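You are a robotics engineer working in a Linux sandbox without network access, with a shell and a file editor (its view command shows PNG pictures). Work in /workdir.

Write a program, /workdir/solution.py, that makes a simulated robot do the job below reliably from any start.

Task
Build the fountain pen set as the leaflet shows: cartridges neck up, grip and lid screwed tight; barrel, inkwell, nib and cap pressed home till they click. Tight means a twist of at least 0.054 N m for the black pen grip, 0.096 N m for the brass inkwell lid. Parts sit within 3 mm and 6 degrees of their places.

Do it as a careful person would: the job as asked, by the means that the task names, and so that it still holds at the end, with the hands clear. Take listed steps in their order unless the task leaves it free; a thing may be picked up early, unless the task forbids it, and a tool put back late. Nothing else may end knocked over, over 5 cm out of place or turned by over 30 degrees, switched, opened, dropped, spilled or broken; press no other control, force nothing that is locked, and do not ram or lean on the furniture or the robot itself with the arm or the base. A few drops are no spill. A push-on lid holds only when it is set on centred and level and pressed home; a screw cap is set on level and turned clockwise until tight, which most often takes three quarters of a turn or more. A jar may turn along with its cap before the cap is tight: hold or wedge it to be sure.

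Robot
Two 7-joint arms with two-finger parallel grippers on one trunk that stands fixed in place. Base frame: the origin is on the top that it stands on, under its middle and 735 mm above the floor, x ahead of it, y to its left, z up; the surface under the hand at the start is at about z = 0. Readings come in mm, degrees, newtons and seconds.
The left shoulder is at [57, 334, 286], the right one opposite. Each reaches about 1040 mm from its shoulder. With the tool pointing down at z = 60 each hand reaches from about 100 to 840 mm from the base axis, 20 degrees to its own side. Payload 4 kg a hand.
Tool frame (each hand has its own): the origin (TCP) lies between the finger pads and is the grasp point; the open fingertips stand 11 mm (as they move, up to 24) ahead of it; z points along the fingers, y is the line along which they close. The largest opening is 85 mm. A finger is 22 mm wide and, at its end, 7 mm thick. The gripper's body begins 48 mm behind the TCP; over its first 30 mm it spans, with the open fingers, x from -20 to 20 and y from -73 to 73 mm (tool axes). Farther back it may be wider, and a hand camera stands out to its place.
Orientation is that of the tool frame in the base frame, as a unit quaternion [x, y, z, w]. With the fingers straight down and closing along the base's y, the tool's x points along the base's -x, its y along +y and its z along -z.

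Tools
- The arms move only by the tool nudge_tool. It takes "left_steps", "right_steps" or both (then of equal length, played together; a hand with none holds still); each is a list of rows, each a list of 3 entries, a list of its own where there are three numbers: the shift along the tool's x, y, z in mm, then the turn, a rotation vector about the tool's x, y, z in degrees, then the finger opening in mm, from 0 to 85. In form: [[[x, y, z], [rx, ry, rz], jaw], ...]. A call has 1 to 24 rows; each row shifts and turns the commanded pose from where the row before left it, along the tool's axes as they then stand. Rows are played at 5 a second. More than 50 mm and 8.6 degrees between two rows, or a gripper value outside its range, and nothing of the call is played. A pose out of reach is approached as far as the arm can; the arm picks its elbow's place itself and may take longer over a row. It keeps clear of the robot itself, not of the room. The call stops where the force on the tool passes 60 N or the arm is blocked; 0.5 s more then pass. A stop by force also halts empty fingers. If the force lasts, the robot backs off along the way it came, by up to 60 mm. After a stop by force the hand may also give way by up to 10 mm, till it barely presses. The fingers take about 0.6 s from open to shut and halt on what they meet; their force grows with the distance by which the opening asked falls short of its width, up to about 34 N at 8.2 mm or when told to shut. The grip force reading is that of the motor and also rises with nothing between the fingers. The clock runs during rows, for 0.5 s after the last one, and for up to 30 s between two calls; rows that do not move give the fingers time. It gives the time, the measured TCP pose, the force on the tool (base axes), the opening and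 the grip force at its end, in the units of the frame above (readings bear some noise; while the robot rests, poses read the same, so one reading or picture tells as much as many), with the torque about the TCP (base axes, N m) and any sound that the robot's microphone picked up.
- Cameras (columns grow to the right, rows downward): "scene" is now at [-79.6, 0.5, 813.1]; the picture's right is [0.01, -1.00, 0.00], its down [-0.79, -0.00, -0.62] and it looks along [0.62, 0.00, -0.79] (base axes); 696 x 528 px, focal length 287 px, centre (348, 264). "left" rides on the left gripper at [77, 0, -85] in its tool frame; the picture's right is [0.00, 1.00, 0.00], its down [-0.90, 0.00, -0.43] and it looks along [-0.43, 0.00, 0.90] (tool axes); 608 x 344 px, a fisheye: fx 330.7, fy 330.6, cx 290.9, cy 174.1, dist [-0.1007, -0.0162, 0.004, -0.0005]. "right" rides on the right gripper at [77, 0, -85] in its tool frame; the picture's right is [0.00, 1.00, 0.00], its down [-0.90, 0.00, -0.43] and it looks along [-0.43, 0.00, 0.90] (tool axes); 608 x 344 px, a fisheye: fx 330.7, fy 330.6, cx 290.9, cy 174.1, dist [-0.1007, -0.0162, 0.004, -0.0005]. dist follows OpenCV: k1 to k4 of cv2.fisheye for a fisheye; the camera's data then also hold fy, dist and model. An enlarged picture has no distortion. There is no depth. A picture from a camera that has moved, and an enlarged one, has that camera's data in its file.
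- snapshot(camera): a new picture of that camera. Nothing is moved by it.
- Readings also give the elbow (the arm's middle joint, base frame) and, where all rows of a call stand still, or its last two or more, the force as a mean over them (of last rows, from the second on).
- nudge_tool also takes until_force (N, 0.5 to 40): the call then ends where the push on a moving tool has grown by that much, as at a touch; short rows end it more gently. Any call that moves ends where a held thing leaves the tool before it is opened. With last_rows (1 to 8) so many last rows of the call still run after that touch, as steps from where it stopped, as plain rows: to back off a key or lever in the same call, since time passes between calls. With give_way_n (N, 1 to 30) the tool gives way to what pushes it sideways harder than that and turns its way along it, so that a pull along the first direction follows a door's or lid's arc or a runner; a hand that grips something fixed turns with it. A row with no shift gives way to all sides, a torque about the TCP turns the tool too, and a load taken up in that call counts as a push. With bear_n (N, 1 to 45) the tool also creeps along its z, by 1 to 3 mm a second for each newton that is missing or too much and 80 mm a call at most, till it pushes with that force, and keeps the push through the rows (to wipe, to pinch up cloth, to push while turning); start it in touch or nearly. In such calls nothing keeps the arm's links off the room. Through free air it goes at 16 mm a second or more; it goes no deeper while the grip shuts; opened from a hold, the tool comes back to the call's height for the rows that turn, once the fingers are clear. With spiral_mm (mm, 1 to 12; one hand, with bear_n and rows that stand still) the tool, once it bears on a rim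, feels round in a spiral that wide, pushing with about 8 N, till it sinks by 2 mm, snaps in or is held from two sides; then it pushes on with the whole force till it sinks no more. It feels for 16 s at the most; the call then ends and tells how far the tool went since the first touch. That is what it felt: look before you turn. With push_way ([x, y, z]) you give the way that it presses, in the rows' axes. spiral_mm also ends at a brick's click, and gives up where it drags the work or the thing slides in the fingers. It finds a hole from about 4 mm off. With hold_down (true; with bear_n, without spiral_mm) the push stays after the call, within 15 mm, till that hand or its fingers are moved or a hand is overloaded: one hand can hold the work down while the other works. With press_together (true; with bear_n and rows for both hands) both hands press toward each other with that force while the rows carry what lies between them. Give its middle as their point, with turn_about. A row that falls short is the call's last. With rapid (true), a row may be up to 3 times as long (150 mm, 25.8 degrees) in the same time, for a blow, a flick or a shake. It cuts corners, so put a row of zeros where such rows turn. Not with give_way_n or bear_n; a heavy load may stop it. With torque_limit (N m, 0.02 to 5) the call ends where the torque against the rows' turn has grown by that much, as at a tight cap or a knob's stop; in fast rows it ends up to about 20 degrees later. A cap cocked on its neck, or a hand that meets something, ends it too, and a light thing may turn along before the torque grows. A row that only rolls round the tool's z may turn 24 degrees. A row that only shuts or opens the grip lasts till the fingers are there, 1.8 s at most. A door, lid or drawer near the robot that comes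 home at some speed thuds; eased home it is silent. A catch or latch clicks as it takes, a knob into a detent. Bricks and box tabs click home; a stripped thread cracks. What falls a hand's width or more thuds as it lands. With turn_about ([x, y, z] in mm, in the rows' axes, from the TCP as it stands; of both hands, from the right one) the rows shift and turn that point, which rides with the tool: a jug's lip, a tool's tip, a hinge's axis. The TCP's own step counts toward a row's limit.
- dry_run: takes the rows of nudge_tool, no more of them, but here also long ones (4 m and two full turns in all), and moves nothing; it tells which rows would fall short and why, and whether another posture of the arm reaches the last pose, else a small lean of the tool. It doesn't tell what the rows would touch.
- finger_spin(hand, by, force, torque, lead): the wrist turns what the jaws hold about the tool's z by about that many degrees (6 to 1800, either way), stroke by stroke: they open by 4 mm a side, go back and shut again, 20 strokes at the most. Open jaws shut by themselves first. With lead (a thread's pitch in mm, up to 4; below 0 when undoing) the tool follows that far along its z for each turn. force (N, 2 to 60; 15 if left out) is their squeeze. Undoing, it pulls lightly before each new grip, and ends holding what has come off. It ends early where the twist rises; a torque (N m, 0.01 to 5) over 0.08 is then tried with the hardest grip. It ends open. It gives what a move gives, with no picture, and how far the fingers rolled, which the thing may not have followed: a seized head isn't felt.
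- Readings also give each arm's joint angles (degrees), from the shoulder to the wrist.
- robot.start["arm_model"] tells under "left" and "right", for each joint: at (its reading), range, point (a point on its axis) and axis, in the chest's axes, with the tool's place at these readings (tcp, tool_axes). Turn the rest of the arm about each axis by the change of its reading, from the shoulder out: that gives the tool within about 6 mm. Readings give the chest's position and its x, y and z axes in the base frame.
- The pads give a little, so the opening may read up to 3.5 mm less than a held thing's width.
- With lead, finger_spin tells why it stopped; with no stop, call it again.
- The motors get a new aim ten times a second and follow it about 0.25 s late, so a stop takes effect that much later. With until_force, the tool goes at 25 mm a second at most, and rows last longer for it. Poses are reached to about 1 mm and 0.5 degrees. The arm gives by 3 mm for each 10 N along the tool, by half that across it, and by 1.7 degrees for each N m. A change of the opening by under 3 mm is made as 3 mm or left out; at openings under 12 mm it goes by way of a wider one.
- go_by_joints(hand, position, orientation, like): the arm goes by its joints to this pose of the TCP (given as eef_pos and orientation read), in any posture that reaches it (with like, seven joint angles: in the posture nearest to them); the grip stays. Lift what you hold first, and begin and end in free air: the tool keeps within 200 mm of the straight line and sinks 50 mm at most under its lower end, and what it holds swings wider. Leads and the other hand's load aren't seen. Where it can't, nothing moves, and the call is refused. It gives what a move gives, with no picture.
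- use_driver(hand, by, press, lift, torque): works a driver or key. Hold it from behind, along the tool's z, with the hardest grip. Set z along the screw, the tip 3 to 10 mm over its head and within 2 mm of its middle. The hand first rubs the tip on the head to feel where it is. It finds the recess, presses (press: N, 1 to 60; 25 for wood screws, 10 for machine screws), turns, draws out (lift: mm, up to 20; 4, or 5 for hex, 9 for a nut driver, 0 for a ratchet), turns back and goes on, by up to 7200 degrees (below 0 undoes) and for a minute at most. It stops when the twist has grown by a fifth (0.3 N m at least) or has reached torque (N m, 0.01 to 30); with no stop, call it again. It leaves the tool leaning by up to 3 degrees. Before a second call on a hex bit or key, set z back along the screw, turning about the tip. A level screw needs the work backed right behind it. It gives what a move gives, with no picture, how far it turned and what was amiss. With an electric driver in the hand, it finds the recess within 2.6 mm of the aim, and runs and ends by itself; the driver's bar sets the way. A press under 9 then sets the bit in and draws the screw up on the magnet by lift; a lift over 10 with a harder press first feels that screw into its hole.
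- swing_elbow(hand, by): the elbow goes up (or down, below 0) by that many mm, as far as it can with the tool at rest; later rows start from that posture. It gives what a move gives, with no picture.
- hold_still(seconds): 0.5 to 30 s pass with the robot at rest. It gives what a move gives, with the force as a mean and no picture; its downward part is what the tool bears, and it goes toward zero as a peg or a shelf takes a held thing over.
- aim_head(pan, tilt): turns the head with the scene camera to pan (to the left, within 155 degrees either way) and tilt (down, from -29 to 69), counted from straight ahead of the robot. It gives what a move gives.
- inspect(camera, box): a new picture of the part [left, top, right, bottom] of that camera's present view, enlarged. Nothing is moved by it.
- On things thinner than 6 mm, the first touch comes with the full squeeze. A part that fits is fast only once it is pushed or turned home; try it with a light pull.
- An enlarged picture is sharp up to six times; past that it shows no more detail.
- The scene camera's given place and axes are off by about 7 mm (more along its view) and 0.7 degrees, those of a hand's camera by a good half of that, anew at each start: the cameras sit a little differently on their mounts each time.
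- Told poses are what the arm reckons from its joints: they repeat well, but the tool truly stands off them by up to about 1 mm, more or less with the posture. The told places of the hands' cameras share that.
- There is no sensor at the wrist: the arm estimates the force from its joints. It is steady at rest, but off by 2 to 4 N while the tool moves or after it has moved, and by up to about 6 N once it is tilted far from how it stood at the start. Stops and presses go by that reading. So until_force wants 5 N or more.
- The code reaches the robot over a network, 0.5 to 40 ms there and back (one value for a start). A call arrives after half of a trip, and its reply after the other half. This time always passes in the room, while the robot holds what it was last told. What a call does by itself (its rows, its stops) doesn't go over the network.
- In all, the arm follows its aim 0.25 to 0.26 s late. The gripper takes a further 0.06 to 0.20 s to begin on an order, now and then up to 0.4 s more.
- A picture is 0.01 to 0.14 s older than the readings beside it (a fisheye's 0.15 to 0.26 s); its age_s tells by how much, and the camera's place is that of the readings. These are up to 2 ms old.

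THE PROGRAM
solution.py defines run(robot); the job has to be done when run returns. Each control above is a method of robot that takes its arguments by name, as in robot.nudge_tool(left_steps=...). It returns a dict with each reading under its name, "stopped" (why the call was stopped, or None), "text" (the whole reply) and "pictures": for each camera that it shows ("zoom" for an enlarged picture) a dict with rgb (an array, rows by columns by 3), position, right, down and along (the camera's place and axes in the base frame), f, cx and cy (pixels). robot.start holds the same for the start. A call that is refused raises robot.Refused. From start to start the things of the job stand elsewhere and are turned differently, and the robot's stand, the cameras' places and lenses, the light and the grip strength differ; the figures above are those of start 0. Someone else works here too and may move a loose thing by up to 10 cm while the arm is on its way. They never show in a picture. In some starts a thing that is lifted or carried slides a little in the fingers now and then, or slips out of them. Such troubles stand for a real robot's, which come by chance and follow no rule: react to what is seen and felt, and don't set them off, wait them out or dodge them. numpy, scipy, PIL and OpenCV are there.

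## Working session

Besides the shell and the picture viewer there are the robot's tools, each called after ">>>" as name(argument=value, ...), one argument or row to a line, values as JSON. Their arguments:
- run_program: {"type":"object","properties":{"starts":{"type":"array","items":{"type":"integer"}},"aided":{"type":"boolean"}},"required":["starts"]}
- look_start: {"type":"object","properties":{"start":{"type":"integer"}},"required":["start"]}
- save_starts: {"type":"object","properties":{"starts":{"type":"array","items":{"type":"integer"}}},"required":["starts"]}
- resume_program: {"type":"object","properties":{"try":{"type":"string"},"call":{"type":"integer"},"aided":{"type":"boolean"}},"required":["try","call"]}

Start 0 reads:
time_s: 0.0
left_eef_pos: [465.1, 281.4, 265.1]
left_orientation: [0.0, 1.0, -0.001, 0.001]
left_force: [0.0, 0.0, 0.0]
left_torque: [0.0, 0.0, 0.0]
left_gripper_width: 85.1
left_grasp_force: 0.0
left_joint angles: [-38.8, 32.6, -72.0, 94.3, 31.8, 76.7, 141.7]
left_elbow: [227.1, 477.2, 643.0]
right_eef_pos: [433.7, -151.7, 274.2]
right_orientation: [0.0, 1.0, 0.001, 0.0]
right_force: [0.0, 0.0, 0.0]
right_torque: [0.0, 0.0, 0.0]
right_gripper_width: 85.1
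right_grasp_force: 0.0
right_joint angles: [-2.9, 20.7, -39.1, 92.4, 13.5, 71.7, 141.3]
right_elbow: [203.9, -343.9, 680.9]
chest position: [-0.0, 0.0, 285.8]
chest axes: [[1.0, -0.0004, 0.0], [0.0004, 1.0, 0.0], [0.0, 0.0, 1.0]]
head pan, tilt: [0.4, 51.8]
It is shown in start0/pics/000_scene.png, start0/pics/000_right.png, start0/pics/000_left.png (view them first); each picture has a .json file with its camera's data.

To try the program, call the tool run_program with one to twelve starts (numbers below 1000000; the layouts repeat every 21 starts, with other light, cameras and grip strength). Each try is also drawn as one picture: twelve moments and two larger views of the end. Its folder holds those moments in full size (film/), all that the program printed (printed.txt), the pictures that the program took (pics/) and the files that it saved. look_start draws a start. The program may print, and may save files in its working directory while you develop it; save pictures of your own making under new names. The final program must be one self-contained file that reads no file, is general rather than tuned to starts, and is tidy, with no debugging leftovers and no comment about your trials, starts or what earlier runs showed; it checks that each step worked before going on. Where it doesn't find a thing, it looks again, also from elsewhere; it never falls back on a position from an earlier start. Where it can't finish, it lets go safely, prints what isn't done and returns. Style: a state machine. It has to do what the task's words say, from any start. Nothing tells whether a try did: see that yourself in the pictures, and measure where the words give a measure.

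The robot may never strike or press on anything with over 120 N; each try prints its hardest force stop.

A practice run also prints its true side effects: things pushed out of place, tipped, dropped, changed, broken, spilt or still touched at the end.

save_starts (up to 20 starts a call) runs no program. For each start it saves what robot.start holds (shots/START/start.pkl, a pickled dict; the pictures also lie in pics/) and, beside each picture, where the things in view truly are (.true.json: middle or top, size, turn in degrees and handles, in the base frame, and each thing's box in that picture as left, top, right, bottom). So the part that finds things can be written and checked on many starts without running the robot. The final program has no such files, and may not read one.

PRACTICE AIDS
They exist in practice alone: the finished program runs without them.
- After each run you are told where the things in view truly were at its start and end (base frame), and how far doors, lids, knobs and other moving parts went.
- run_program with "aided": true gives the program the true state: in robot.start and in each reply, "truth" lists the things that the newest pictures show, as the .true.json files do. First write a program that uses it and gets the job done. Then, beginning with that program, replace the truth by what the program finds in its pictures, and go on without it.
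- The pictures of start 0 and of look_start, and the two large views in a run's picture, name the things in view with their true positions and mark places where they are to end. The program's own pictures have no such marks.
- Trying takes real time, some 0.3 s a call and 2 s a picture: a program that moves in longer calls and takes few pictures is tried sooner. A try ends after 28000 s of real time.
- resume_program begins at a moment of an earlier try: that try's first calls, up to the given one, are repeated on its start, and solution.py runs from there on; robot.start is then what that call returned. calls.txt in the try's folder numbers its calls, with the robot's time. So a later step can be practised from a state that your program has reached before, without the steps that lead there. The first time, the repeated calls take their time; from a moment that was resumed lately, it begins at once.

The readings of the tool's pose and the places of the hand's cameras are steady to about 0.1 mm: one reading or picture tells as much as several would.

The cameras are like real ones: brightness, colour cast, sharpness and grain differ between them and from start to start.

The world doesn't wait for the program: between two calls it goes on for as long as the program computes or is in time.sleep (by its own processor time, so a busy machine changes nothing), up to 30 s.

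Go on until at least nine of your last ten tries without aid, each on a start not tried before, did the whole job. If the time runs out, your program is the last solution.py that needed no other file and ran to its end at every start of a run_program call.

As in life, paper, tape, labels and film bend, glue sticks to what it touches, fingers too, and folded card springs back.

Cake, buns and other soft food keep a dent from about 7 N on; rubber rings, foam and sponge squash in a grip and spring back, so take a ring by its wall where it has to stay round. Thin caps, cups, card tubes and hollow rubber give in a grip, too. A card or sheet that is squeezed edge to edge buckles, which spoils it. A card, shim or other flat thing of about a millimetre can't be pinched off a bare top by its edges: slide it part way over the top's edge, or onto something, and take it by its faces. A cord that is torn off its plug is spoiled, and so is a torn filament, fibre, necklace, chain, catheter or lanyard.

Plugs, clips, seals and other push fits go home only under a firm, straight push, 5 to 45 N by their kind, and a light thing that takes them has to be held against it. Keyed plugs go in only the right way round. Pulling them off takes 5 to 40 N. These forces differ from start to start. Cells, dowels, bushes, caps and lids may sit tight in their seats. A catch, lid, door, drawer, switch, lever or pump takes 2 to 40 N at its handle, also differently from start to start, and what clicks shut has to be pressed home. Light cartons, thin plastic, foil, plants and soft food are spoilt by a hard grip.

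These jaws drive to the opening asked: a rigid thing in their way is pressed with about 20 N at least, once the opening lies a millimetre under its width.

```bash
cd /workdir; ls -laR . | head -50; cat start0/pics/*.json; nproc; free -g; python3 -c "import cv2, numpy, scipy; print(cv2.__version__, numpy.__version__, scipy.__version__)"
```

```text
.:
total 16
drwxr-xr-x  4 agent agent 4096 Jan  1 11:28 .
drwxr-xr-x 22 root  root  4096 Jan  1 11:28 ..
drwxr-xr-x  2 agent agent 4096 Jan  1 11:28 pics
drwxr-xr-x  3 agent agent 4096 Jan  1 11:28 start0

./pics:
total 8
drwxr-xr-x 2 agent agent 4096 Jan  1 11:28 .
drwxr-xr-x 4 agent agent 4096 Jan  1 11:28 ..

./start0:
total 12
drwxr-xr-x 3 agent agent 4096 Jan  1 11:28 .
drwxr-xr-x 4 agent agent 4096 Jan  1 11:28 ..
drwxr-xr-x 2 agent agent 4096 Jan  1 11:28 pics

./start0/pics:
total 1048
drwxr-xr-x 2 agent agent   4096 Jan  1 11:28 .
drwxr-xr-x 3 agent agent   4096 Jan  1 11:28 ..
-rw-r--r-- 1 agent agent    268 Jan  1  1970 000_left.json
-rw-r--r-- 1 agent agent 295837 Jan  1  1970 000_left.png
-rw-r--r-- 1 agent agent    268 Jan  1  1970 000_right.json
-rw-r--r-- 1 agent agent 272243 Jan  1  1970 000_right.png
-rw-r--r-- 1 agent agent    190 Jan  1  1970 000_scene.json
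-rw-r--r-- 1 agent agent 475227 Jan  1  1970 000_scene.png
{"position": [388.2, 281.8, 349.3], "right": [0.0003, 1.0, -0.0006], "down": [0.9023, 0.0001, 0.4311], "along": [0.4311, -0.0007, -0.9023], "f": 330.7, "cx": 290.9, "cy": 174.1, "fy": 330.6, "dist": [-0.1007, -0.0162, 0.004, -0.0005], "model": "fisheye", "age_s": 0.2}{"position": [356.2, -151.1, 358.7], "right": [0.0013, 1.0, 0.0028], "down": [0.903, -0.0024, 0.4296], "along": [0.4296, 0.0019, -0.903], "f": 330.7, "cx": 290.9, "cy": 174.1, "fy": 330.6, "dist": [-0.1007, -0.0162, 0.004, -0.0005], "model": "fisheye", "age_s": 0.249}{"position": [-79.6, 0.5, 813.1], "right": [0.0059, -1.0, 0.0], "down": [-0.7855, -0.0046, -0.6188], "along": [0.6188, 0.0036, -0.7855], "f": 286.7, "cx": 348.0, "cy": 264.0, "age_s": 0.023}2
               total        used        free      shared  buff/cache   available
Mem:               3           0           3           0           0           3
Swap:              0           0           0
4.12.0 2.3.5 1.16.1
```

View /workdir/start0/pics/000_scene.png

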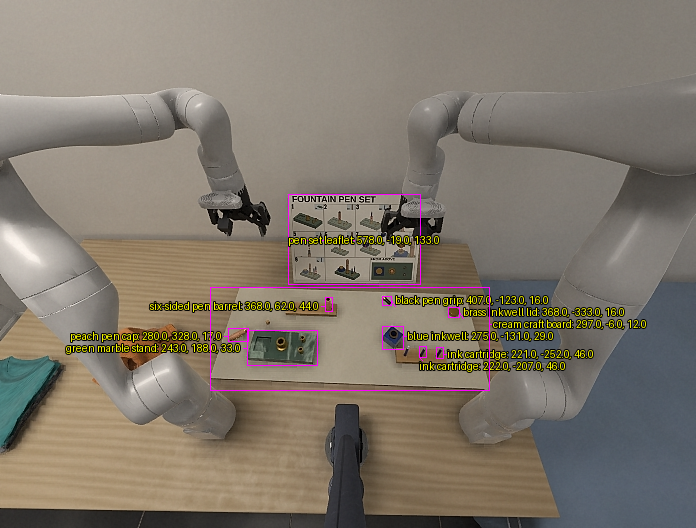

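View /workdir/start0/pics/000_right.png

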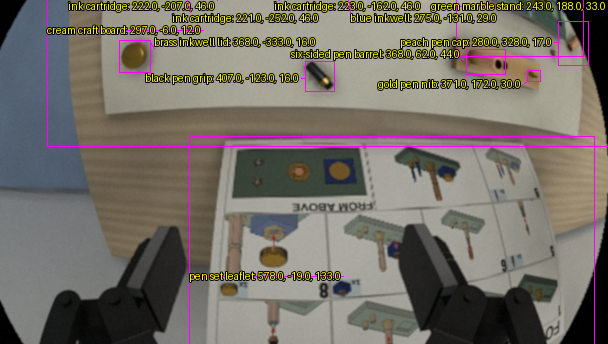

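View /workdir/start0/pics/000_left.png

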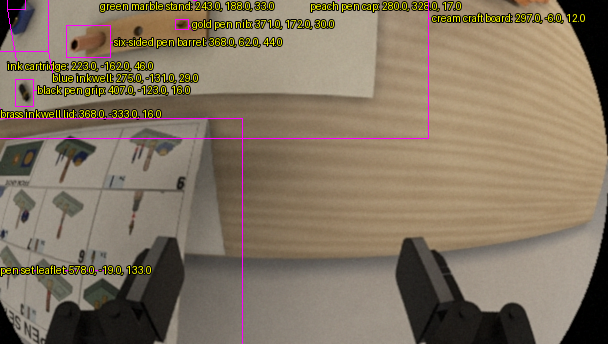

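>>> save_starts(
  starts=[0,1,2,3,4,5,6,7,8,9,10,11,12,13,14,15,16,17,18,19],
)

```text
shots/0: start.pkl, pics/000_scene.true.json, pics/000_right.true.json, pics/000_left.true.json
shots/1: start.pkl, pics/000_scene.true.json, pics/000_right.true.json, pics/000_left.true.json
shots/2: start.pkl, pics/000_scene.true.json, pics/000_right.true.json, pics/000_left.true.json
shots/3: start.pkl, pics/000_scene.true.json, pics/000_right.true.json, pics/000_left.true.json
shots/4: start.pkl, pics/000_scene.true.json, pics/000_right.true.json, pics/000_left.true.json
shots/5: start.pkl, pics/000_scene.true.json, pics/000_right.true.json, pics/000_left.true.json
shots/6: start.pkl, pics/000_scene.true.json, pics/000_right.true.json, pics/000_left.true.json
shots/7: start.pkl, pics/000_scene.true.json, pics/000_right.true.json, pics/000_left.true.json
shots/8: start.pkl, pics/000_scene.true.json, pics/000_right.true.json, pics/000_left.true.json
shots/9: start.pkl, pics/000_scene.true.json, pics/000_right.true.json, pics/000_left.true.json
shots/10: start.pkl, pics/000_scene.true.json, pics/000_right.true.json, pics/000_left.true.json
shots/11: start.pkl, pics/000_scene.true.json, pics/000_right.true.json, pics/000_left.true.json
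shots/12: start.pkl, pics/000_scene.true.json, pics/000_right.true.json, pics/000_left.true.json
shots/13: start.pkl, pics/000_scene.true.json, pics/000_right.true.json, pics/000_left.true.json
shots/14: start.pkl, pics/000_scene.true.json, pics/000_right.true.json, pics/000_left.true.json
shots/15: start.pkl, pics/000_scene.true.json, pics/000_right.true.json, pics/000_left.true.json
shots/16: start.pkl, pics/000_scene.true.json, pics/000_right.true.json, pics/000_left.true.json
shots/17: start.pkl, pics/000_scene.true.json, pics/000_right.true.json, pics/000_left.true.json
shots/18: start.pkl, pics/000_scene.true.json, pics/000_right.true.json, pics/000_left.true.json
shots/19: start.pkl, pics/000_scene.true.json, pics/000_right.true.json, pics/000_left.true.json
```

```bash
cd /workdir; ls shots/0 shots/0/pics; cat shots/0/pics/000_scene.true.json; echo; python3 -c "
import pickle
d=pickle.load(open('shots/0/start.pkl','rb'))
for k,v in d.items():
    if k=='pictures':
        for c,p in v.items(): print(c,{a:(b if a!='rgb' else b.shape) for a,b in p.items()})
    else: print(k,repr(v))
"
```

```text
shots/0:
pics
start.pkl

shots/0/pics:
000_left.json
000_left.png
000_left.true.json
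000_right.json
000_right.png
000_right.true.json
000_scene.json
000_scene.png
000_scene.true.json
{"time_s": 0.0, "things": [{"name": "green marble stand", "centre": [243.0, 188.0, 33.0], "size": [184.0, 84.0, 48.0], "yaw": -93.0, "tilt": 0, "foot_top_z": [9.0, 57.0], "box": [247, 330, 317, 365]}, {"name": "ink cartridge", "centre": [223.0, -162.0, 46.0], "size": [7.0, 7.0, 73.0], "yaw": -91.0, "tilt": 0, "foot_top_z": [9.0, 82.0]}, {"name": "ink cartridge", "centre": [222.0, -207.0, 46.0], "size": [7.0, 7.0, 73.0], "yaw": -91.0, "tilt": 0, "foot_top_z": [9.0, 82.0], "box": [419, 346, 426, 357]}, {"name": "ink cartridge", "centre": [221.0, -252.0, 46.0], "size": [7.0, 7.0, 73.0], "yaw": -91.0, "tilt": 0, "foot_top_z": [9.0, 82.0], "box": [436, 347, 443, 358]}, {"name": "six-sided pen barrel", "centre": [368.0, 62.0, 44.0], "size": [15.0, 17.0, 70.0], "yaw": -91.0, "tilt": 0, "foot_top_z": [9.0, 79.0], "box": [325, 297, 332, 311]}, {"name": "black pen grip", "centre": [407.0, -123.0, 16.0], "size": [14.0, 14.0, 35.0], "yaw": -137.0, "tilt": 94, "foot_top_z": [7.0, 24.0], "box": [382, 296, 391, 305]}, {"name": "gold pen nib", "centre": [371.0, 172.0, 30.0], "size": [8.0, 8.0, 34.0], "yaw": -91.0, "tilt": 0, "foot_top_z": [13.0, 47.0]}, {"name": "peach pen cap", "centre": [280.0, 328.0, 17.0], "size": [18.0, 16.0, 54.0], "yaw": -146.0, "tilt": 90, "foot_top_z": [9.0, 25.0], "box": [228, 328, 248, 341]}, {"name": "blue inkwell", "centre": [275.0, -131.0, 29.0], "size": [42.0, 42.0, 40.0], "yaw": 139.0, "tilt": 0, "foot_top_z": [9.0, 49.0], "box": [382, 326, 403, 349]}, {"name": "brass inkwell lid", "centre": [368.0, -333.0, 16.0], "size": [32.0, 32.0, 13.0], "yaw": -166.0, "tilt": 0, "foot_top_z": [9.0, 22.0], "box": [448, 307, 459, 317]}, {"name": "pen set leaflet", "centre":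 [578.0, -19.0, 133.0], "size": [420.0, 193.0, 265.0], "yaw": -90.0, "tilt": 0, "foot_top_z": [0.0, 265.0], "box": [288, 194, 420, 284]}, {"name": "cream craft board", "centre": [297.0, -6.0, 12.0], "size": [760.0, 300.0, 23.0], "yaw": -91.0, "tilt": 0, "foot_top_z": [0.0, 23.0], "box": [210, 287, 489, 390]}]}
stopped None
text 'time_s: 0.0\nleft_eef_pos: [465.1, 281.4, 265.1]\nleft_orientation: [0.0, 1.0, -0.001, 0.001]\nleft_force: [0.0, 0.0, 0.0]\nleft_torque: [0.0, 0.0, 0.0]\nleft_gripper_width: 85.1\nleft_grasp_force: 0.0\nleft_joint angles: [-38.8, 32.6, -72.0, 94.3, 31.8, 76.7, 141.7]\nleft_elbow: [227.1, 477.2, 643.0]\nright_eef_pos: [433.7, -151.7, 274.2]\nright_orientation: [0.0, 1.0, 0.001, 0.0]\nright_force: [0.0, 0.0, 0.0]\nright_torque: [0.0, 0.0, 0.0]\nright_gripper_width: 85.1\nright_grasp_force: 0.0\nright_joint angles: [-2.9, 20.7, -39.1, 92.4, 13.5, 71.7, 141.3]\nright_elbow: [203.9, -343.9, 680.9]\nchest position: [-0.0, 0.0, 285.8]\nchest axes: [[1.0, -0.0004, 0.0], [0.0004, 1.0, 0.0], [0.0, 0.0, 1.0]]\nhead pan, tilt: [0.4, 51.8]'
time_s 0.0
left_eef_pos [465.1, 281.4, 265.1]
left_orientation [0.0, 1.0, -0.001, 0.001]
left_force [0.0, 0.0, 0.0]
left_torque [0.0, 0.0, 0.0]
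left_gripper_width 85.1
left_grasp_force 0.0
left_joint angles [-38.8, 32.6, -72.0, 94.3, 31.8, 76.7, 141.7]
left_elbow [227.1, 477.2, 643.0]
right_eef_pos [433.7, -151.7, 274.2]
right_orientation [0.0, 1.0, 0.001, 0.0]
right_force [0.0, 0.0, 0.0]
right_torque [0.0, 0.0, 0.0]
right_gripper_width 85.1
right_grasp_force 0.0
right_joint angles [-2.9, 20.7, -39.1, 92.4, 13.5, 71.7, 141.3]
right_elbow [203.9, -343.9, 680.9]
chest position [-0.0, 0.0, 285.8]
chest axes [[1.0, -0.0004, 0.0], [0.0004, 1.0, 0.0], [0.0, 0.0, 1.0]]
head pan, tilt [0.4, 51.8]
scene {'position': array([-7.960e+01,  5.000e-01,  8.131e+02]), 'right': array([ 0.0059, -1.    ,  0.    ]), 'down': array([-0.7855, -0.0046, -0.6188]), 'along': array([ 0.6188,  0.0036, -0.7855]), 'f': 286.7, 'cx': 348.0, 'cy': 264.0, 'age_s': 0.023, 'rgb': (528, 696, 3)}
right {'position': array([ 356.2, -151.1,  358.7]), 'right': array([0.0013, 1.    , 0.0028]), 'down': array([ 0.903 , -0.0024,  0.4296]), 'along': array([ 0.4296,  0.0019, -0.903 ]), 'f': 330.7, 'cx': 290.9, 'cy': 174.1, 'fy': 330.6, 'dist': array([-0.1007, -0.0162,  0.004 , -0.0005]), 'model': 'fisheye', 'age_s': 0.249, 'rgb': (344, 608, 3)}
left {'position': array([388.2, 281.8, 349.3]), 'right': array([ 3.e-04,  1.e+00, -6.e-04]), 'down': array([9.023e-01, 1.000e-04, 4.311e-01]), 'along': array([ 4.311e-01, -7.000e-04, -9.023e-01]), 'f': 330.7, 'cx': 290.9, 'cy': 174.1, 'fy': 330.6, 'dist': array([-0.1007, -0.0162,  0.004 , -0.0005]), 'model': 'fisheye', 'age_s': 0.2, 'rgb': (344, 608, 3)}
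arm_model {'left': {'at': [-38.79, 32.65, -72.05, 94.28, 31.81, 76.66, 141.72], 'range': [[-175.0, 175.0], [-126.0, 126.0], [-175.0, 175.0], [2.0, 145.0], [-175.0, 175.0], [-117.0, 117.0], [-175.0, 175.0]], 'point': [[60.0, 330.0, -128.3], [56.6, 334.2, 0.0], [141.1, 410.3, 177.2], [226.8, 476.6, 357.6], [383.4, 346.3, 313.2], [464.3, 282.4, 289.0], [464.5, 282.0, 121.5]], 'axis': [[0.0, 0.0, -1.0], [-0.6265, 0.7794, 0.0], [0.4204, 0.338, 0.842], [0.4312, 0.7421, -0.5132], [0.7647, -0.6025, -0.2286], [0.6189, 0.7855, -0.0001], [0.0017, -0.0014, -1.0]], 'slides': [False, False, False, False, False, False, False], 'tcp': [464.7, 281.8, -20.5], 'tool_axes': [[-1.0, -0.0008, -0.0017], [-0.0008, 1.0, -0.0014], [0.0017, -0.0014, -1.0]]}, 'right': {'at': [-2.89, 20.7, -39.1, 92.4, 13.49, 71.69, 141.34], 'range': [[-175.0, 175.0], [-126.0, 126.0], [-175.0, 175.0], [2.0, 145.0], [-175.0, 175.0], [-117.0, 117.0], [-175.0, 175.0]], 'point': [[60.0, -330.0, -128.3], [59.7, -335.4, 0.0], [133.7, -345.5, 196.8], [204.4, -344.1, 395.1], [355.5, -215.3, 331.2], [433.9, -152.3, 298.0], [433.8, -151.8, 130.6]], 'axis': [[0.0, 0.0, 1.0], [0.0505, 0.9987, 0.0], [-0.353, 0.0178, -0.9354], [-0.5501, 0.8048, 0.2229], [-0.7414, -0.5935, 0.3132], [-0.6245, 0.781, 0.0015], [0.0001, -0.0018, 1.0]], 'slides': [False, False, False, False, False, False, False], 'tcp': [433.8, -151.6, -11.5], 'tool_axes': [[-1.0, 0.0003, 0.0001], [0.0003, 1.0, 0.0019], [-0.0001, 0.0018, -1.0]]}}
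```

```bash
cd /workdir; python3 -c "
import json
for s in range(20):
    print('---',s)
    seen={}
    for c in ['scene','left','right']:
        t=json.load(open(f'shots/{s}/pics/000_{c}.true.json'))
        if isinstance(t,dict): t=t.get('things',t)
        for o in t:
            o=dict(o); o.pop('box',None)
            seen[json.dumps(o)]=1
    for k in sorted(seen): print(k)
" | head -150
```

```text
--- 0
{"name": "black pen grip", "centre": [407.0, -123.0, 16.0], "size": [14.0, 14.0, 35.0], "yaw": -137.0, "tilt": 94, "foot_top_z": [7.0, 24.0]}
{"name": "blue inkwell", "centre": [275.0, -131.0, 29.0], "size": [42.0, 42.0, 40.0], "yaw": 139.0, "tilt": 0, "foot_top_z": [9.0, 49.0]}
{"name": "brass inkwell lid", "centre": [368.0, -333.0, 16.0], "size": [32.0, 32.0, 13.0], "yaw": -166.0, "tilt": 0, "foot_top_z": [9.0, 22.0]}
{"name": "cream craft board", "centre": [297.0, -6.0, 12.0], "size": [760.0, 300.0, 23.0], "yaw": -91.0, "tilt": 0, "foot_top_z": [0.0, 23.0]}
{"name": "gold pen nib", "centre": [371.0, 172.0, 30.0], "size": [8.0, 8.0, 34.0], "yaw": -91.0, "tilt": 0, "foot_top_z": [13.0, 47.0]}
{"name": "green marble stand", "centre": [243.0, 188.0, 33.0], "size": [184.0, 84.0, 48.0], "yaw": -93.0, "tilt": 0, "foot_top_z": [9.0, 57.0]}
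{"name": "ink cartridge", "centre": [221.0, -252.0, 46.0], "size": [7.0, 7.0, 73.0], "yaw": -91.0, "tilt": 0, "foot_top_z": [9.0, 82.0]}
{"name": "ink cartridge", "centre": [222.0, -207.0, 46.0], "size": [7.0, 7.0, 73.0], "yaw": -91.0, "tilt": 0, "foot_top_z": [9.0, 82.0]}
{"name": "ink cartridge", "centre": [223.0, -162.0, 46.0], "size": [7.0, 7.0, 73.0], "yaw": -91.0, "tilt": 0, "foot_top_z": [9.0, 82.0]}
{"name": "peach pen cap", "centre": [280.0, 328.0, 17.0], "size": [18.0, 16.0, 54.0], "yaw": -146.0, "tilt": 90, "foot_top_z": [9.0, 25.0]}
{"name": "pen set leaflet", "centre": [578.0, -19.0, 133.0], "size": [420.0, 193.0, 265.0], "yaw": -90.0, "tilt": 0, "foot_top_z": [0.0, 265.0]}
{"name": "six-sided pen barrel", "centre": [368.0, 62.0, 44.0], "size": [15.0, 17.0, 70.0], "yaw": -91.0, "tilt": 0, "foot_top_z": [9.0, 79.0]}
--- 1
{"name": "black pen grip", "centre": [270.0, -139.0, 16.0], "size": [14.0, 14.0, 35.0], "yaw": 109.0, "tilt": 94, "foot_top_z": [7.0, 24.0]}
{"name": "blue inkwell", "centre": [430.0, -54.0, 29.0], "size": [42.0, 42.0, 40.0], "yaw": 37.0, "tilt": 0, "foot_top_z": [9.0, 49.0]}
{"name": "brass inkwell lid", "centre": [354.0, -349.0, 16.0], "size": [32.0, 32.0, 13.0], "yaw": 99.0, "tilt": 0, "foot_top_z": [9.0, 22.0]}
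{"name": "cream craft board", "centre": [305.0, -50.0, 12.0], "size": [760.0, 300.0, 23.0], "yaw": -90.0, "tilt": 0, "foot_top_z": [0.0, 23.0]}
{"name": "gold pen nib", "centre": [375.0, 130.0, 30.0], "size": [8.0, 8.0, 34.0], "yaw": -90.0, "tilt": 0, "foot_top_z": [13.0, 47.0]}
{"name": "green marble stand", "centre": [237.0, 92.0, 33.0], "size": [184.0, 84.0, 48.0], "yaw": -77.0, "tilt": 0, "foot_top_z": [9.0, 57.0]}
{"name": "ink cartridge", "centre": [235.0, -207.0, 46.0], "size": [7.0, 7.0, 73.0], "yaw": -90.0, "tilt": 0, "foot_top_z": [9.0, 82.0]}
{"name": "ink cartridge", "centre": [235.0, -252.0, 46.0], "size": [7.0, 7.0, 73.0], "yaw": -90.0, "tilt": 0, "foot_top_z": [9.0, 82.0]}
{"name": "ink cartridge", "centre": [235.0, -297.0, 46.0], "size": [7.0, 7.0, 73.0], "yaw": -90.0, "tilt": 0, "foot_top_z": [9.0, 82.0]}
{"name": "peach pen cap", "centre": [265.0, 259.0, 17.0], "size": [18.0, 16.0, 54.0], "yaw": -131.0, "tilt": 90, "foot_top_z": [9.0, 25.0]}
{"name": "pen set leaflet", "centre": [572.0, -50.0, 133.0], "size": [420.0, 193.0, 265.0], "yaw": -90.0, "tilt": 0, "foot_top_z": [0.0, 265.0]}
{"name": "six-sided pen barrel", "centre": [375.0, 20.0, 44.0], "size": [15.0, 17.0, 70.0], "yaw": -90.0, "tilt": 0, "foot_top_z": [9.0, 79.0]}
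--- 2
{"name": "black pen grip", "centre": [391.0, 5.0, 16.0], "size": [14.0, 14.0, 35.0], "yaw": -149.0, "tilt": 94, "foot_top_z": [7.0, 24.0]}
{"name": "blue inkwell", "centre": [261.0, -142.0, 29.0], "size": [42.0, 42.0, 40.0], "yaw": 71.0, "tilt": 0, "foot_top_z": [9.0, 49.0]}
{"name": "brass inkwell lid", "centre": [346.0, -349.0, 16.0], "size": [32.0, 32.0, 13.0], "yaw": 83.0, "tilt": 0, "foot_top_z": [9.0, 22.0]}
{"name": "cream craft board", "centre": [271.0, -31.0, 12.0], "size": [760.0, 300.0, 23.0], "yaw": -90.0, "tilt": 0, "foot_top_z": [0.0, 23.0]}
{"name": "gold pen nib", "centre": [341.0, 149.0, 30.0], "size": [8.0, 8.0, 34.0], "yaw": -90.0, "tilt": 0, "foot_top_z": [13.0, 47.0]}
{"name": "green marble stand", "centre": [242.0, 232.0, 33.0], "size": [184.0, 84.0, 48.0], "yaw": -96.0, "tilt": 0, "foot_top_z": [9.0, 57.0]}
{"name": "ink cartridge", "centre": [202.0, -188.0, 46.0], "size": [7.0, 7.0, 73.0], "yaw": -90.0, "tilt": 0, "foot_top_z": [9.0, 82.0]}
{"name": "ink cartridge", "centre": [202.0, -233.0, 46.0], "size": [7.0, 7.0, 73.0], "yaw": -90.0, "tilt": 0, "foot_top_z": [9.0, 82.0]}
{"name": "ink cartridge", "centre": [202.0, -278.0, 46.0], "size": [7.0, 7.0, 73.0], "yaw": -90.0, "tilt": 0, "foot_top_z": [9.0, 82.0]}
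{"name": "orange t-shirt", "centre": [211.0, 587.0, 38.0], "corners": [[270.0, 482.0, 7.0], [258.0, 670.0, 7.0], [146.0, 694.0, 7.0], [141.0, 564.0, 10.0]], "top_z": 132.0, "own_corners": [[137.0, 587.0, 1.0], [210.0, 601.0, 1.0], [264.0, 494.0, 1.0], [161.0, 672.0, 1.0]], "lies_open": 0.19, "neck": [290.0, 578.0, 7.0]}
{"name": "peach pen cap", "centre": [414.0, 194.0, 17.0], "size": [18.0, 16.0, 54.0], "yaw": -34.0, "tilt": 90, "foot_top_z": [9.0, 25.0]}
{"name": "pen set leaflet", "centre": [571.0, 6.0, 133.0], "size": [420.0, 193.0, 265.0], "yaw": -90.0, "tilt": 0, "foot_top_z": [0.0, 265.0]}
{"name": "six-sided pen barrel", "centre": [341.0, 39.0, 44.0], "size": [15.0, 17.0, 70.0], "yaw": -90.0, "tilt": 0, "foot_top_z": [9.0, 79.0]}
--- 3
{"name": "black pen grip", "centre": [359.0, 26.0, 16.0], "size": [14.0, 14.0, 35.0], "yaw": -125.0, "tilt": 94, "foot_top_z": [7.0, 24.0]}
{"name": "blue inkwell", "centre": [373.0, -170.0, 29.0], "size": [42.0, 42.0, 40.0], "yaw": -152.0, "tilt": 0, "foot_top_z": [9.0, 49.0]}
{"name": "brass inkwell lid", "centre": [259.0, 21.0, 16.0], "size": [32.0, 32.0, 13.0], "yaw": -164.0, "tilt": 0, "foot_top_z": [9.0, 22.0]}
{"name": "cream craft board", "centre": [305.0, 50.0, 12.0], "size": [760.0, 300.0, 23.0], "yaw": -90.0, "tilt": 0, "foot_top_z": [0.0, 23.0]}
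{"name": "gold pen nib", "centre": [375.0, 230.0, 30.0], "size": [8.0, 8.0, 34.0], "yaw": -90.0, "tilt": 0, "foot_top_z": [13.0, 47.0]}
{"name": "green marble stand", "centre": [237.0, 236.0, 33.0], "size": [184.0, 84.0, 48.0], "yaw": 101.0, "tilt": 0, "foot_top_z": [9.0, 57.0]}
{"name": "ink cartridge", "centre": [235.0, -107.0, 46.0], "size": [7.0, 7.0, 73.0], "yaw": -90.0, "tilt": 0, "foot_top_z": [9.0, 82.0]}
{"name": "ink cartridge", "centre": [235.0, -152.0, 46.0], "size": [7.0, 7.0, 73.0], "yaw": -90.0, "tilt": 0, "foot_top_z": [9.0, 82.0]}
{"name": "ink cartridge", "centre": [235.0, -197.0, 46.0], "size": [7.0, 7.0, 73.0], "yaw": -90.0, "tilt": 0, "foot_top_z": [9.0, 82.0]}
{"name": "orange t-shirt", "centre": [211.0, 637.0, 38.0], "corners": [[270.0, 532.0, 7.0], [258.0, 720.0, 7.0], [146.0, 744.0, 7.0], [141.0, 614.0, 10.0]], "top_z": 132.0, "own_corners": [[137.0, 637.0, 1.0], [210.0, 651.0, 1.0], [264.0, 544.0, 1.0], [161.0, 722.0, 1.0]], "lies_open": 0.19, "neck": [290.0, 628.0, 7.0]}
{"name": "peach pen cap", "centre": [327.0, 339.0, 17.0], "size": [18.0, 16.0, 54.0], "yaw": -44.0, "tilt": 90, "foot_top_z": [9.0, 25.0]}
{"name": "pen set leaflet", "centre": [573.0, 41.0, 133.0], "size": [420.0, 193.0, 265.0], "yaw": -91.0, "tilt": 0, "foot_top_z": [0.0, 265.0]}
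{"name": "six-sided pen barrel", "centre": [375.0, 120.0, 44.0], "size": [15.0, 17.0, 70.0], "yaw": -90.0, "tilt": 0, "foot_top_z": [9.0, 79.0]}
--- 4
{"name": "black pen grip", "centre": [445.0, -19.0, 16.0], "size": [14.0, 14.0, 35.0], "yaw": 175.0, "tilt": 94, "foot_top_z": [7.0, 24.0]}
{"name": "blue inkwell", "centre": [287.0, 203.0, 29.0], "size": [42.0, 42.0, 40.0], "yaw": -179.0, "tilt": 0, "foot_top_z": [9.0, 49.0]}
{"name": "brass inkwell lid", "centre": [406.0, -250.0, 16.0], "size": [32.0, 32.0, 13.0], "yaw": 57.0, "tilt": 0, "foot_top_z": [9.0, 22.0]}
{"name": "cream craft board", "centre": [305.0, 50.0, 12.0], "size": [760.0, 300.0, 23.0], "yaw": -90.0, "tilt": 0, "foot_top_z": [0.0, 23.0]}
{"name": "gold pen nib", "centre": [375.0, 230.0, 30.0], "size": [8.0, 8.0, 34.0], "yaw": -90.0, "tilt": 0, "foot_top_z": [13.0, 47.0]}
{"name": "green marble stand", "centre": [239.0, 84.0, 33.0], "size": [184.0, 84.0, 48.0], "yaw": 6.0, "tilt": 0, "foot_top_z": [9.0, 57.0]}
{"name": "ink cartridge", "centre": [235.0, -107.0, 46.0], "size": [7.0, 7.0, 73.0], "yaw": -90.0, "tilt": 0, "foot_top_z": [9.0, 82.0]}
{"name": "ink cartridge", "centre": [235.0, -152.0, 46.0], "size": [7.0, 7.0, 73.0], "yaw": -90.0, "tilt": 0, "foot_top_z": [9.0, 82.0]}
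{"name": "ink cartridge", "centre": [235.0, -197.0, 46.0], "size": [7.0, 7.0, 73.0], "yaw": -90.0, "tilt": 0, "foot_top_z": [9.0, 82.0]}
{"name": "orange t-shirt", "centre": [211.0, 637.0, 38.0], "corners": [[270.0, 532.0, 7.0], [259.0, 720.0, 7.0], [146.0, 744.0, 7.0], [141.0, 614.0, 10.0]], "top_z": 132.0, "own_corners": [[138.0, 637.0, 1.0], [210.0, 651.0, 1.0], [264.0, 544.0, 1.0], [162.0, 722.0, 1.0]], "lies_open": 0.19, "neck": [290.0, 628.0, 7.0]}
{"name": "peach pen cap", "centre": [240.0, 176.0, 17.0], "size": [18.0, 16.0, 54.0], "yaw": -135.0, "tilt": 90, "foot_top_z": [9.0, 25.0]}
{"name": "pen set leaflet", "centre": [572.0, 33.0, 133.0], "size": [420.0, 193.0, 265.0], "yaw": -90.0, "tilt": 0, "foot_top_z": [0.0, 265.0]}
{"name": "six-sided pen barrel", "centre": [375.0, 120.0, 44.0], "size": [15.0, 17.0, 70.0], "yaw": -90.0, "tilt": 0, "foot_top_z": [9.0, 79.0]}
--- 5
{"name": "black pen grip", "centre": [463.0, 41.0, 16.0], "size": [14.0, 14.0, 35.0], "yaw": 45.0, "tilt": 94, "foot_top_z": [7.0, 24.0]}
{"name": "blue inkwell", "centre": [475.0, -150.0, 29.0], "size": [42.0, 42.0, 40.0], "yaw": -79.0, "tilt": 0, "foot_top_z": [9.0, 49.0]}
{"name": "brass inkwell lid", "centre": [439.0, -359.0, 16.0], "size": [32.0, 32.0, 13.0], "yaw": 98.0, "tilt": 0, "foot_top_z": [9.0, 22.0]}
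{"name": "cream craft board", "centre": [355.0, -100.0, 12.0], "size": [760.0, 300.0, 23.0], "yaw": -90.0, "tilt": 0, "foot_top_z": [0.0, 23.0]}
{"name": "gold pen nib", "centre": [425.0, 80.0, 30.0], "size": [8.0, 8.0, 34.0], "yaw": -90.0, "tilt": 0, "foot_top_z": [13.0, 47.0]}
{"name": "green marble stand", "centre": [290.0, 103.0, 33.0], "size": [184.0, 84.0, 48.0], "yaw": -49.0, "tilt": 0, "foot_top_z": [9.0, 57.0]}
{"name": "ink cartridge", "centre": [285.0, -257.0, 46.0], "size": [7.0, 7.0, 73.0], "yaw": -90.0, "tilt": 0, "foot_top_z": [9.0, 82.0]}
{"name": "ink cartridge", "centre": [285.0, -302.0, 46.0], "size": [7.0, 7.0, 73.0], "yaw": -90.0, "tilt": 0, "foot_top_z": [9.0, 82.0]}
{"name": "ink cartridge", "centre": [285.0, -347.0, 46.0], "size": [7.0, 7.0, 73.0], "yaw": -90.0, "tilt": 0, "foot_top_z": [9.0, 82.0]}
{"name": "peach pen cap", "centre": [452.0, 157.0, 17.0], "size": [18.0, 16.0, 54.0], "yaw": 114.0, "tilt": 90, "foot_top_z": [9.0, 25.0]}
{"name": "pen set leaflet", "centre": [626.0, -140.0, 133.0], "size": [420.0, 193.0, 265.0], "yaw": -89.0, "tilt": 0, "foot_top_z": [0.0, 265.0]}
{"name": "six-sided pen barrel", "centre": [425.0, -30.0, 44.0], "size": [15.0, 17.0, 70.0], "yaw": -90.0, "tilt": 0, "foot_top_z": [9.0, 79.0]}
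--- 6
{"name": "black pen grip", "centre": [305.0, 225.0, 16.0], "size": [14.0, 14.0, 35.0], "yaw": -36.0, "tilt": 94, "foot_top_z": [7.0, 24.0]}
{"name": "blue inkwell", "centre": [399.0, 52.0, 29.0], "size": [42.0, 42.0, 40.0], "yaw": 116.0, "tilt": 0, "foot_top_z": [9.0, 49.0]}
{"name": "brass inkwell lid", "centre": [415.0, -185.0, 16.0], "size": [32.0, 32.0, 13.0], "yaw": -63.0, "tilt": 0, "foot_top_z": [9.0, 22.0]}
{"name": "cream craft board", "centre": [305.0, 50.0, 12.0], "size": [760.0, 300.0, 23.0], "yaw": -90.0, "tilt": 0, "foot_top_z": [0.0, 23.0]}
{"name": "gold pen nib", "centre": [375.0, 230.0, 30.0], "size": [8.0, 8.0, 34.0], "yaw": -90.0, "tilt": 0, "foot_top_z": [13.0, 47.0]}
{"name": "green marble stand", "centre": [240.0, 88.0, 33.0], "size": [184.0, 84.0, 48.0], "yaw": 69.0, "tilt": 0, "foot_top_z": [9.0, 57.0]}
{"name": "ink cartridge", "centre": [235.0, -107.0, 46.0], "size": [7.0, 7.0, 73.0], "yaw": -90.0, "tilt": 0, "foot_top_z": [9.0, 82.0]}
{"name": "ink cartridge", "centre": [235.0, -152.0, 46.0], "size": [7.0, 7.0, 73.0], "yaw": -90.0, "tilt": 0, "foot_top_z": [9.0, 82.0]}
{"name": "ink cartridge", "centre": [235.0, -197.0, 46.0], "size": [7.0, 7.0, 73.0], "yaw": -90.0, "tilt": 0, "foot_top_z": [9.0, 82.0]}
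{"name": "peach pen cap", "centre": [438.0, 296.0, 17.0], "size": [18.0, 16.0, 54.0], "yaw": 55.0, "tilt": 90, "foot_top_z": [9.0, 25.0]}
{"name": "pen set leaflet", "centre": [572.0, 50.0, 133.0], "size": [420.0, 193.0, 265.0], "yaw": -90.0, "tilt": 0, "foot_top_z": [0.0, 265.0]}
{"name": "six-sided pen barrel", "centre": [375.0, 120.0, 44.0], "size": [15.0, 17.0, 70.0], "yaw": -90.0, "tilt": 0, "foot_top_z": [9.0, 79.0]}
--- 7
{"name": "black pen grip", "centre": [362.0, 46.0, 16.0], "size": [14.0, 14.0, 35.0], "yaw": 24.0, "tilt": 94, "foot_top_z": [7.0, 24.0]}
{"name": "blue inkwell", "centre": [430.0, -51.0, 29.0], "size": [42.0, 42.0, 40.0], "yaw": 21.0, "tilt": 0, "foot_top_z": [9.0, 49.0]}
{"name": "brass inkwell lid", "centre": [272.0, -255.0, 16.0], "size": [32.0, 32.0, 13.0], "yaw": 159.0, "tilt": 0, "foot_top_z": [9.0, 22.0]}
{"name": "cream craft board", "centre": [301.0, 12.0, 12.0], "size": [760.0, 300.0, 23.0], "yaw": -89.0, "tilt": 0, "foot_top_z": [0.0, 23.0]}
{"name": "gold pen nib", "centre": [369.0, 193.0, 30.0], "size": [8.0, 8.0, 34.0], "yaw": -89.0, "tilt": 0, "foot_top_z": [13.0, 47.0]}
{"name": "green marble stand", "centre": [245.0, 120.0, 33.0], "size": [184.0, 84.0, 48.0], "yaw": -89.0, "tilt": 0, "foot_top_z": [9.0, 57.0]}
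{"name": "ink cartridge", "centre": [233.0, -146.0, 46.0], "size": [7.0, 7.0, 73.0], "yaw": -89.0, "tilt": 0, "foot_top_z": [9.0, 82.0]}
{"name": "ink cartridge", "centre": [234.0, -191.0, 46.0], "size": [7.0, 7.0, 73.0], "yaw": -89.0, "tilt": 0, "foot_top_z": [9.0, 82.0]}
{"name": "ink cartridge", "centre": [234.0, -236.0, 46.0], "size": [7.0, 7.0, 73.0], "yaw": -89.0, "tilt": 0, "foot_top_z": [9.0, 82.0]}
{"name": "peach pen cap", "centre": [296.0, 316.0, 17.0], "size": [18.0, 16.0, 54.0], "yaw": 10.0, "tilt": 90, "foot_top_z": [9.0, 25.0]}
{"name": "pen set leaflet", "centre": [576.0, -14.0, 133.0], "size": [420.0, 193.0, 265.0], "yaw": -90.0, "tilt": 0, "foot_top_z": [0.0, 265.0]}
{"name": "six-sided pen barrel", "centre": [370.0, 83.0, 44.0], "size": [15.0, 17.0, 70.0], "yaw": -89.0, "tilt": 0, "foot_top_z": [9.0, 79.0]}
--- 8
{"name": "black pen grip", "centre": [320.0, -196.0, 16.0], "size": [14.0, 14.0, 35.0], "yaw": 7.0, "tilt": 94, "foot_top_z": [7.0, 24.0]}
{"name": "blue inkwell", "centre": [458.0, -80.0, 29.0], "size": [42.0, 42.0, 40.0], "yaw": 28.0, "tilt": 0, "foot_top_z": [9.0, 49.0]}
{"name": "brass inkwell lid", "centre": [354.0, -359.0, 16.0], "size": [32.0, 32.0, 13.0], "yaw": -44.0, "tilt": 0, "foot_top_z": [9.0, 22.0]}
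{"name": "cream craft board", "centre": [334.0, -44.0, 12.0], "size": [760.0, 300.0, 23.0], "yaw": -94.0, "tilt": 0, "foot_top_z": [0.0, 23.0]}
{"name": "gold pen nib", "centre": [416.0, 130.0, 30.0], "size": [8.0, 8.0, 34.0], "yaw": -94.0, "tilt": 0, "foot_top_z": [13.0, 47.0]}
{"name": "green marble stand", "centre": [288.0, 180.0, 33.0], "size": [184.0, 84.0, 48.0], "yaw": -89.0, "tilt": 0, "foot_top_z": [9.0, 57.0]}
{"name": "ink cartridge", "centre": [246.0, -286.0, 46.0], "size": [7.0, 7.0, 73.0], "yaw": -94.0, "tilt": 0, "foot_top_z": [9.0, 82.0]}
{"name": "ink cartridge", "centre": [250.0, -241.0, 46.0], "size": [7.0, 7.0, 73.0], "yaw": -94.0, "tilt": 0, "foot_top_z": [9.0, 82.0]}
{"name": "ink cartridge", "centre": [253.0, -196.0, 46.0], "size": [7.0, 7.0, 73.0], "yaw": -94.0, "tilt": 0, "foot_top_z": [9.0, 82.0]}
{"name": "peach pen cap", "centre": [406.0, 211.0, 17.0], "size": [18.0, 16.0, 54.0], "yaw": 134.0, "tilt": 90, "foot_top_z": [9.0, 25.0]}
{"name": "pen set leaflet", "centre": [630.0, -72.0, 133.0], "size": [420.0, 193.0, 265.0], "yaw": -89.0, "tilt": 0, "foot_top_z": [0.0, 265.0]}
{"name": "six-sided pen barrel", "centre": [408.0, 21.0, 44.0], "size": [15.0, 17.0, 70.0], "yaw": -94.0, "tilt": 0, "foot_top_z": [9.0, 79.0]}
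--- 9
{"name": "black pen grip", "centre": [421.0, 35.0, 16.0], "size": [14.0, 14.0, 35.0], "yaw": -6.0, "tilt": 94, "foot_top_z": [7.0, 24.0]}
{"name": "blue inkwell", "centre": [416.0, -190.0, 29.0], "size": [42.0, 42.0, 40.0], "yaw": 12.0, "tilt": 0, "foot_top_z": [9.0, 49.0]}
{"name": "brass inkwell lid", "centre": [294.0, -290.0, 16.0], "size": [32.0, 32.0, 13.0], "yaw": 103.0, "tilt": 0, "foot_top_z": [9.0, 22.0]}
{"name": "cream craft board", "centre": [355.0, 0.0, 12.0], "size": [760.0, 300.0, 23.0], "yaw": -90.0, "tilt": 0, "foot_top_z": [0.0, 23.0]}
{"name": "gold pen nib", "centre": [425.0, 180.0, 30.0], "size": [8.0, 8.0, 34.0], "yaw": -90.0, "tilt": 0, "foot_top_z": [13.0, 47.0]}
{"name": "green marble stand", "centre": [300.0, 108.0, 33.0], "size": [184.0, 84.0, 48.0], "yaw": -90.0, "tilt": 0, "foot_top_z": [9.0, 57.0]}
{"name": "ink cartridge", "centre": [285.0, -157.0, 46.0], "size": [7.0, 7.0, 73.0], "yaw": -90.0, "tilt": 0, "foot_top_z": [9.0, 82.0]}
{"name": "ink cartridge", "centre": [285.0, -202.0, 46.0], "size": [7.0, 7.0, 73.0], "yaw": -90.0, "tilt": 0, "foot_top_z": [9.0, 82.0]}
{"name": "ink cartridge", "centre": [285.0, -247.0, 46.0], "size": [7.0, 7.0, 73.0], "yaw": -90.0, "tilt": 0, "foot_top_z": [9.0, 82.0]}
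{"name": "peach pen cap", "centre": [454.0, 290.0, 17.0], "size": [18.0, 16.0, 54.0], "yaw": 64.0, "tilt": 90, "foot_top_z": [9.0, 25.0]}
{"name": "pen set leaflet", "centre": [621.0, 24.0, 133.0], "size": [420.0, 193.0, 265.0], "yaw": -90.0, "tilt": 0, "foot_top_z": [0.0, 265.0]}
{"name": "six-sided pen barrel", "centre": [425.0, 70.0, 44.0], "size": [15.0, 17.0, 70.0], "yaw": -90.0, "tilt": 0, "foot_top_z": [9.0, 79.0]}
--- 10
{"name": "black pen grip", "centre": [443.0, -122.0, 16.0], "size": [14.0, 14.0, 35.0], "yaw": -78.0, "tilt": 94, "foot_top_z": [7.0, 24.0]}
{"name": "blue inkwell", "centre": [395.0, -234.0, 29.0], "size": [42.0, 42.0, 40.0], "yaw": 98.0, "tilt": 0, "foot_top_z": [9.0, 49.0]}
{"name": "brass inkwell lid", "centre": [236.0, -354.0, 16.0], "size": [32.0, 32.0, 13.0], "yaw": 165.0, "tilt": 0, "foot_top_z": [9.0, 22.0]}
{"name": "cream craft board", "centre": [305.0, -50.0, 12.0], "size": [760.0, 300.0, 23.0], "yaw": -90.0, "tilt": 0, "foot_top_z": [0.0, 23.0]}
{"name": "gold pen nib", "centre": [375.0, 130.0, 30.0], "size": [8.0, 8.0, 34.0], "yaw": -90.0, "tilt": 0, "foot_top_z": [13.0, 47.0]}
{"name": "green marble stand", "centre": [323.0, 279.0, 33.0], "size": [184.0, 84.0, 48.0], "yaw": 167.0, "tilt": 0, "foot_top_z": [9.0, 57.0]}
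{"name": "ink cartridge", "centre": [235.0, -207.0, 46.0], "size": [7.0, 7.0, 73.0], "yaw": -90.0, "tilt": 0, "foot_top_z": [9.0, 82.0]}
{"name": "ink cartridge", "centre": [235.0, -252.0, 46.0], "size": [7.0, 7.0, 73.0], "yaw": -90.0, "tilt": 0, "foot_top_z": [9.0, 82.0]}
{"name": "ink cartridge", "centre": [235.0, -297.0, 46.0], "size": [7.0, 7.0, 73.0], "yaw": -90.0, "tilt": 0, "foot_top_z": [9.0, 82.0]}
{"name": "orange t-shirt", "centre": [211.0, 537.0, 38.0], "corners": [[270.0, 432.0, 7.0], [259.0, 620.0, 7.0], [146.0, 644.0, 7.0], [141.0, 514.0, 10.0]], "top_z": 132.0, "own_corners": [[138.0, 537.0, 1.0], [210.0, 551.0, 1.0], [264.0, 444.0, 1.0], [162.0, 622.0, 1.0]], "lies_open": 0.19, "neck": [290.0, 528.0, 7.0]}
{"name": "peach pen cap", "centre": [360.0, 173.0, 17.0], "size": [18.0, 16.0, 54.0], "yaw": -52.0, "tilt": 90, "foot_top_z": [9.0, 25.0]}
{"name": "pen set leaflet", "centre": [575.0, -45.0, 133.0], "size": [420.0, 193.0, 265.0], "yaw": -88.0, "tilt": 0, "foot_top_z": [0.0, 265.0]}
{"name": "six-sided pen barrel", "centre": [375.0, 20.0, 44.0], "size": [15.0, 17.0, 70.0], "yaw": -90.0, "tilt": 0, "foot_top_z": [9.0, 79.0]}
--- 11
{"name": "black pen grip", "centre": [338.0, -215.0, 16.0], "size": [14.0, 14.0, 35.0], "yaw": -132.0, "tilt": 94, "foot_top_z": [7.0, 24.0]}
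{"name": "blue inkwell", "centre": [415.0, -169.0, 29.0], "size": [42.0, 42.0, 40.0], "yaw": 128.0, "tilt": 0, "foot_top_z": [9.0, 49.0]}Traceback (most recent call last):
  File "<string>", line 12, in <module>
    for k in sorted(seen): print(k)
                           ~~~~~^^^
BrokenPipeError: [Errno 32] Broken pipe
```

```bash
cd /workdir; cat > solution.py <<'EOF'
import numpy as np, cv2
from PIL import Image
def save(r,name):
    for k,p in r['pictures'].items():
        Image.fromarray(p['rgb']).save(f'{name}_{k}.png')
        print(name,k,{a:(b if a!='rgb' else b.shape) for a,b in p.items()})
def run(robot):
    r=robot.nudge_tool(left_steps=[[[0,20,0],[0,0,0],85]]*5,right_steps=[[[0,-40,0],[0,0,0],85]]*5)
    print(r['text']); print(r.keys(), r['pictures'].keys())
    r=robot.inspect(camera='scene',box=[285,190,425,290]); save(r,'leaf'); print(r['text'])
    r=robot.inspect(camera='scene',box=[288,200,358,250]); save(r,'leaf1')
    r=robot.inspect(camera='scene',box=[352,200,422,250]); save(r,'leaf2')
    r=robot.inspect(camera='scene',box=[288,238,358,288]); save(r,'leaf3')
    r=robot.inspect(camera='scene',box=[352,238,422,288]); save(r,'leaf4')
    r=robot.inspect(camera='scene',box=[205,280,355,395]); save(r,'b1')
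    r=robot.inspect(camera='scene',box=[345,280,495,395]); save(r,'b2')
    r=robot.inspect(camera='scene',box=[205,280,495,395]); save(r,'b3')
EOF
```

```text
(no output)
```

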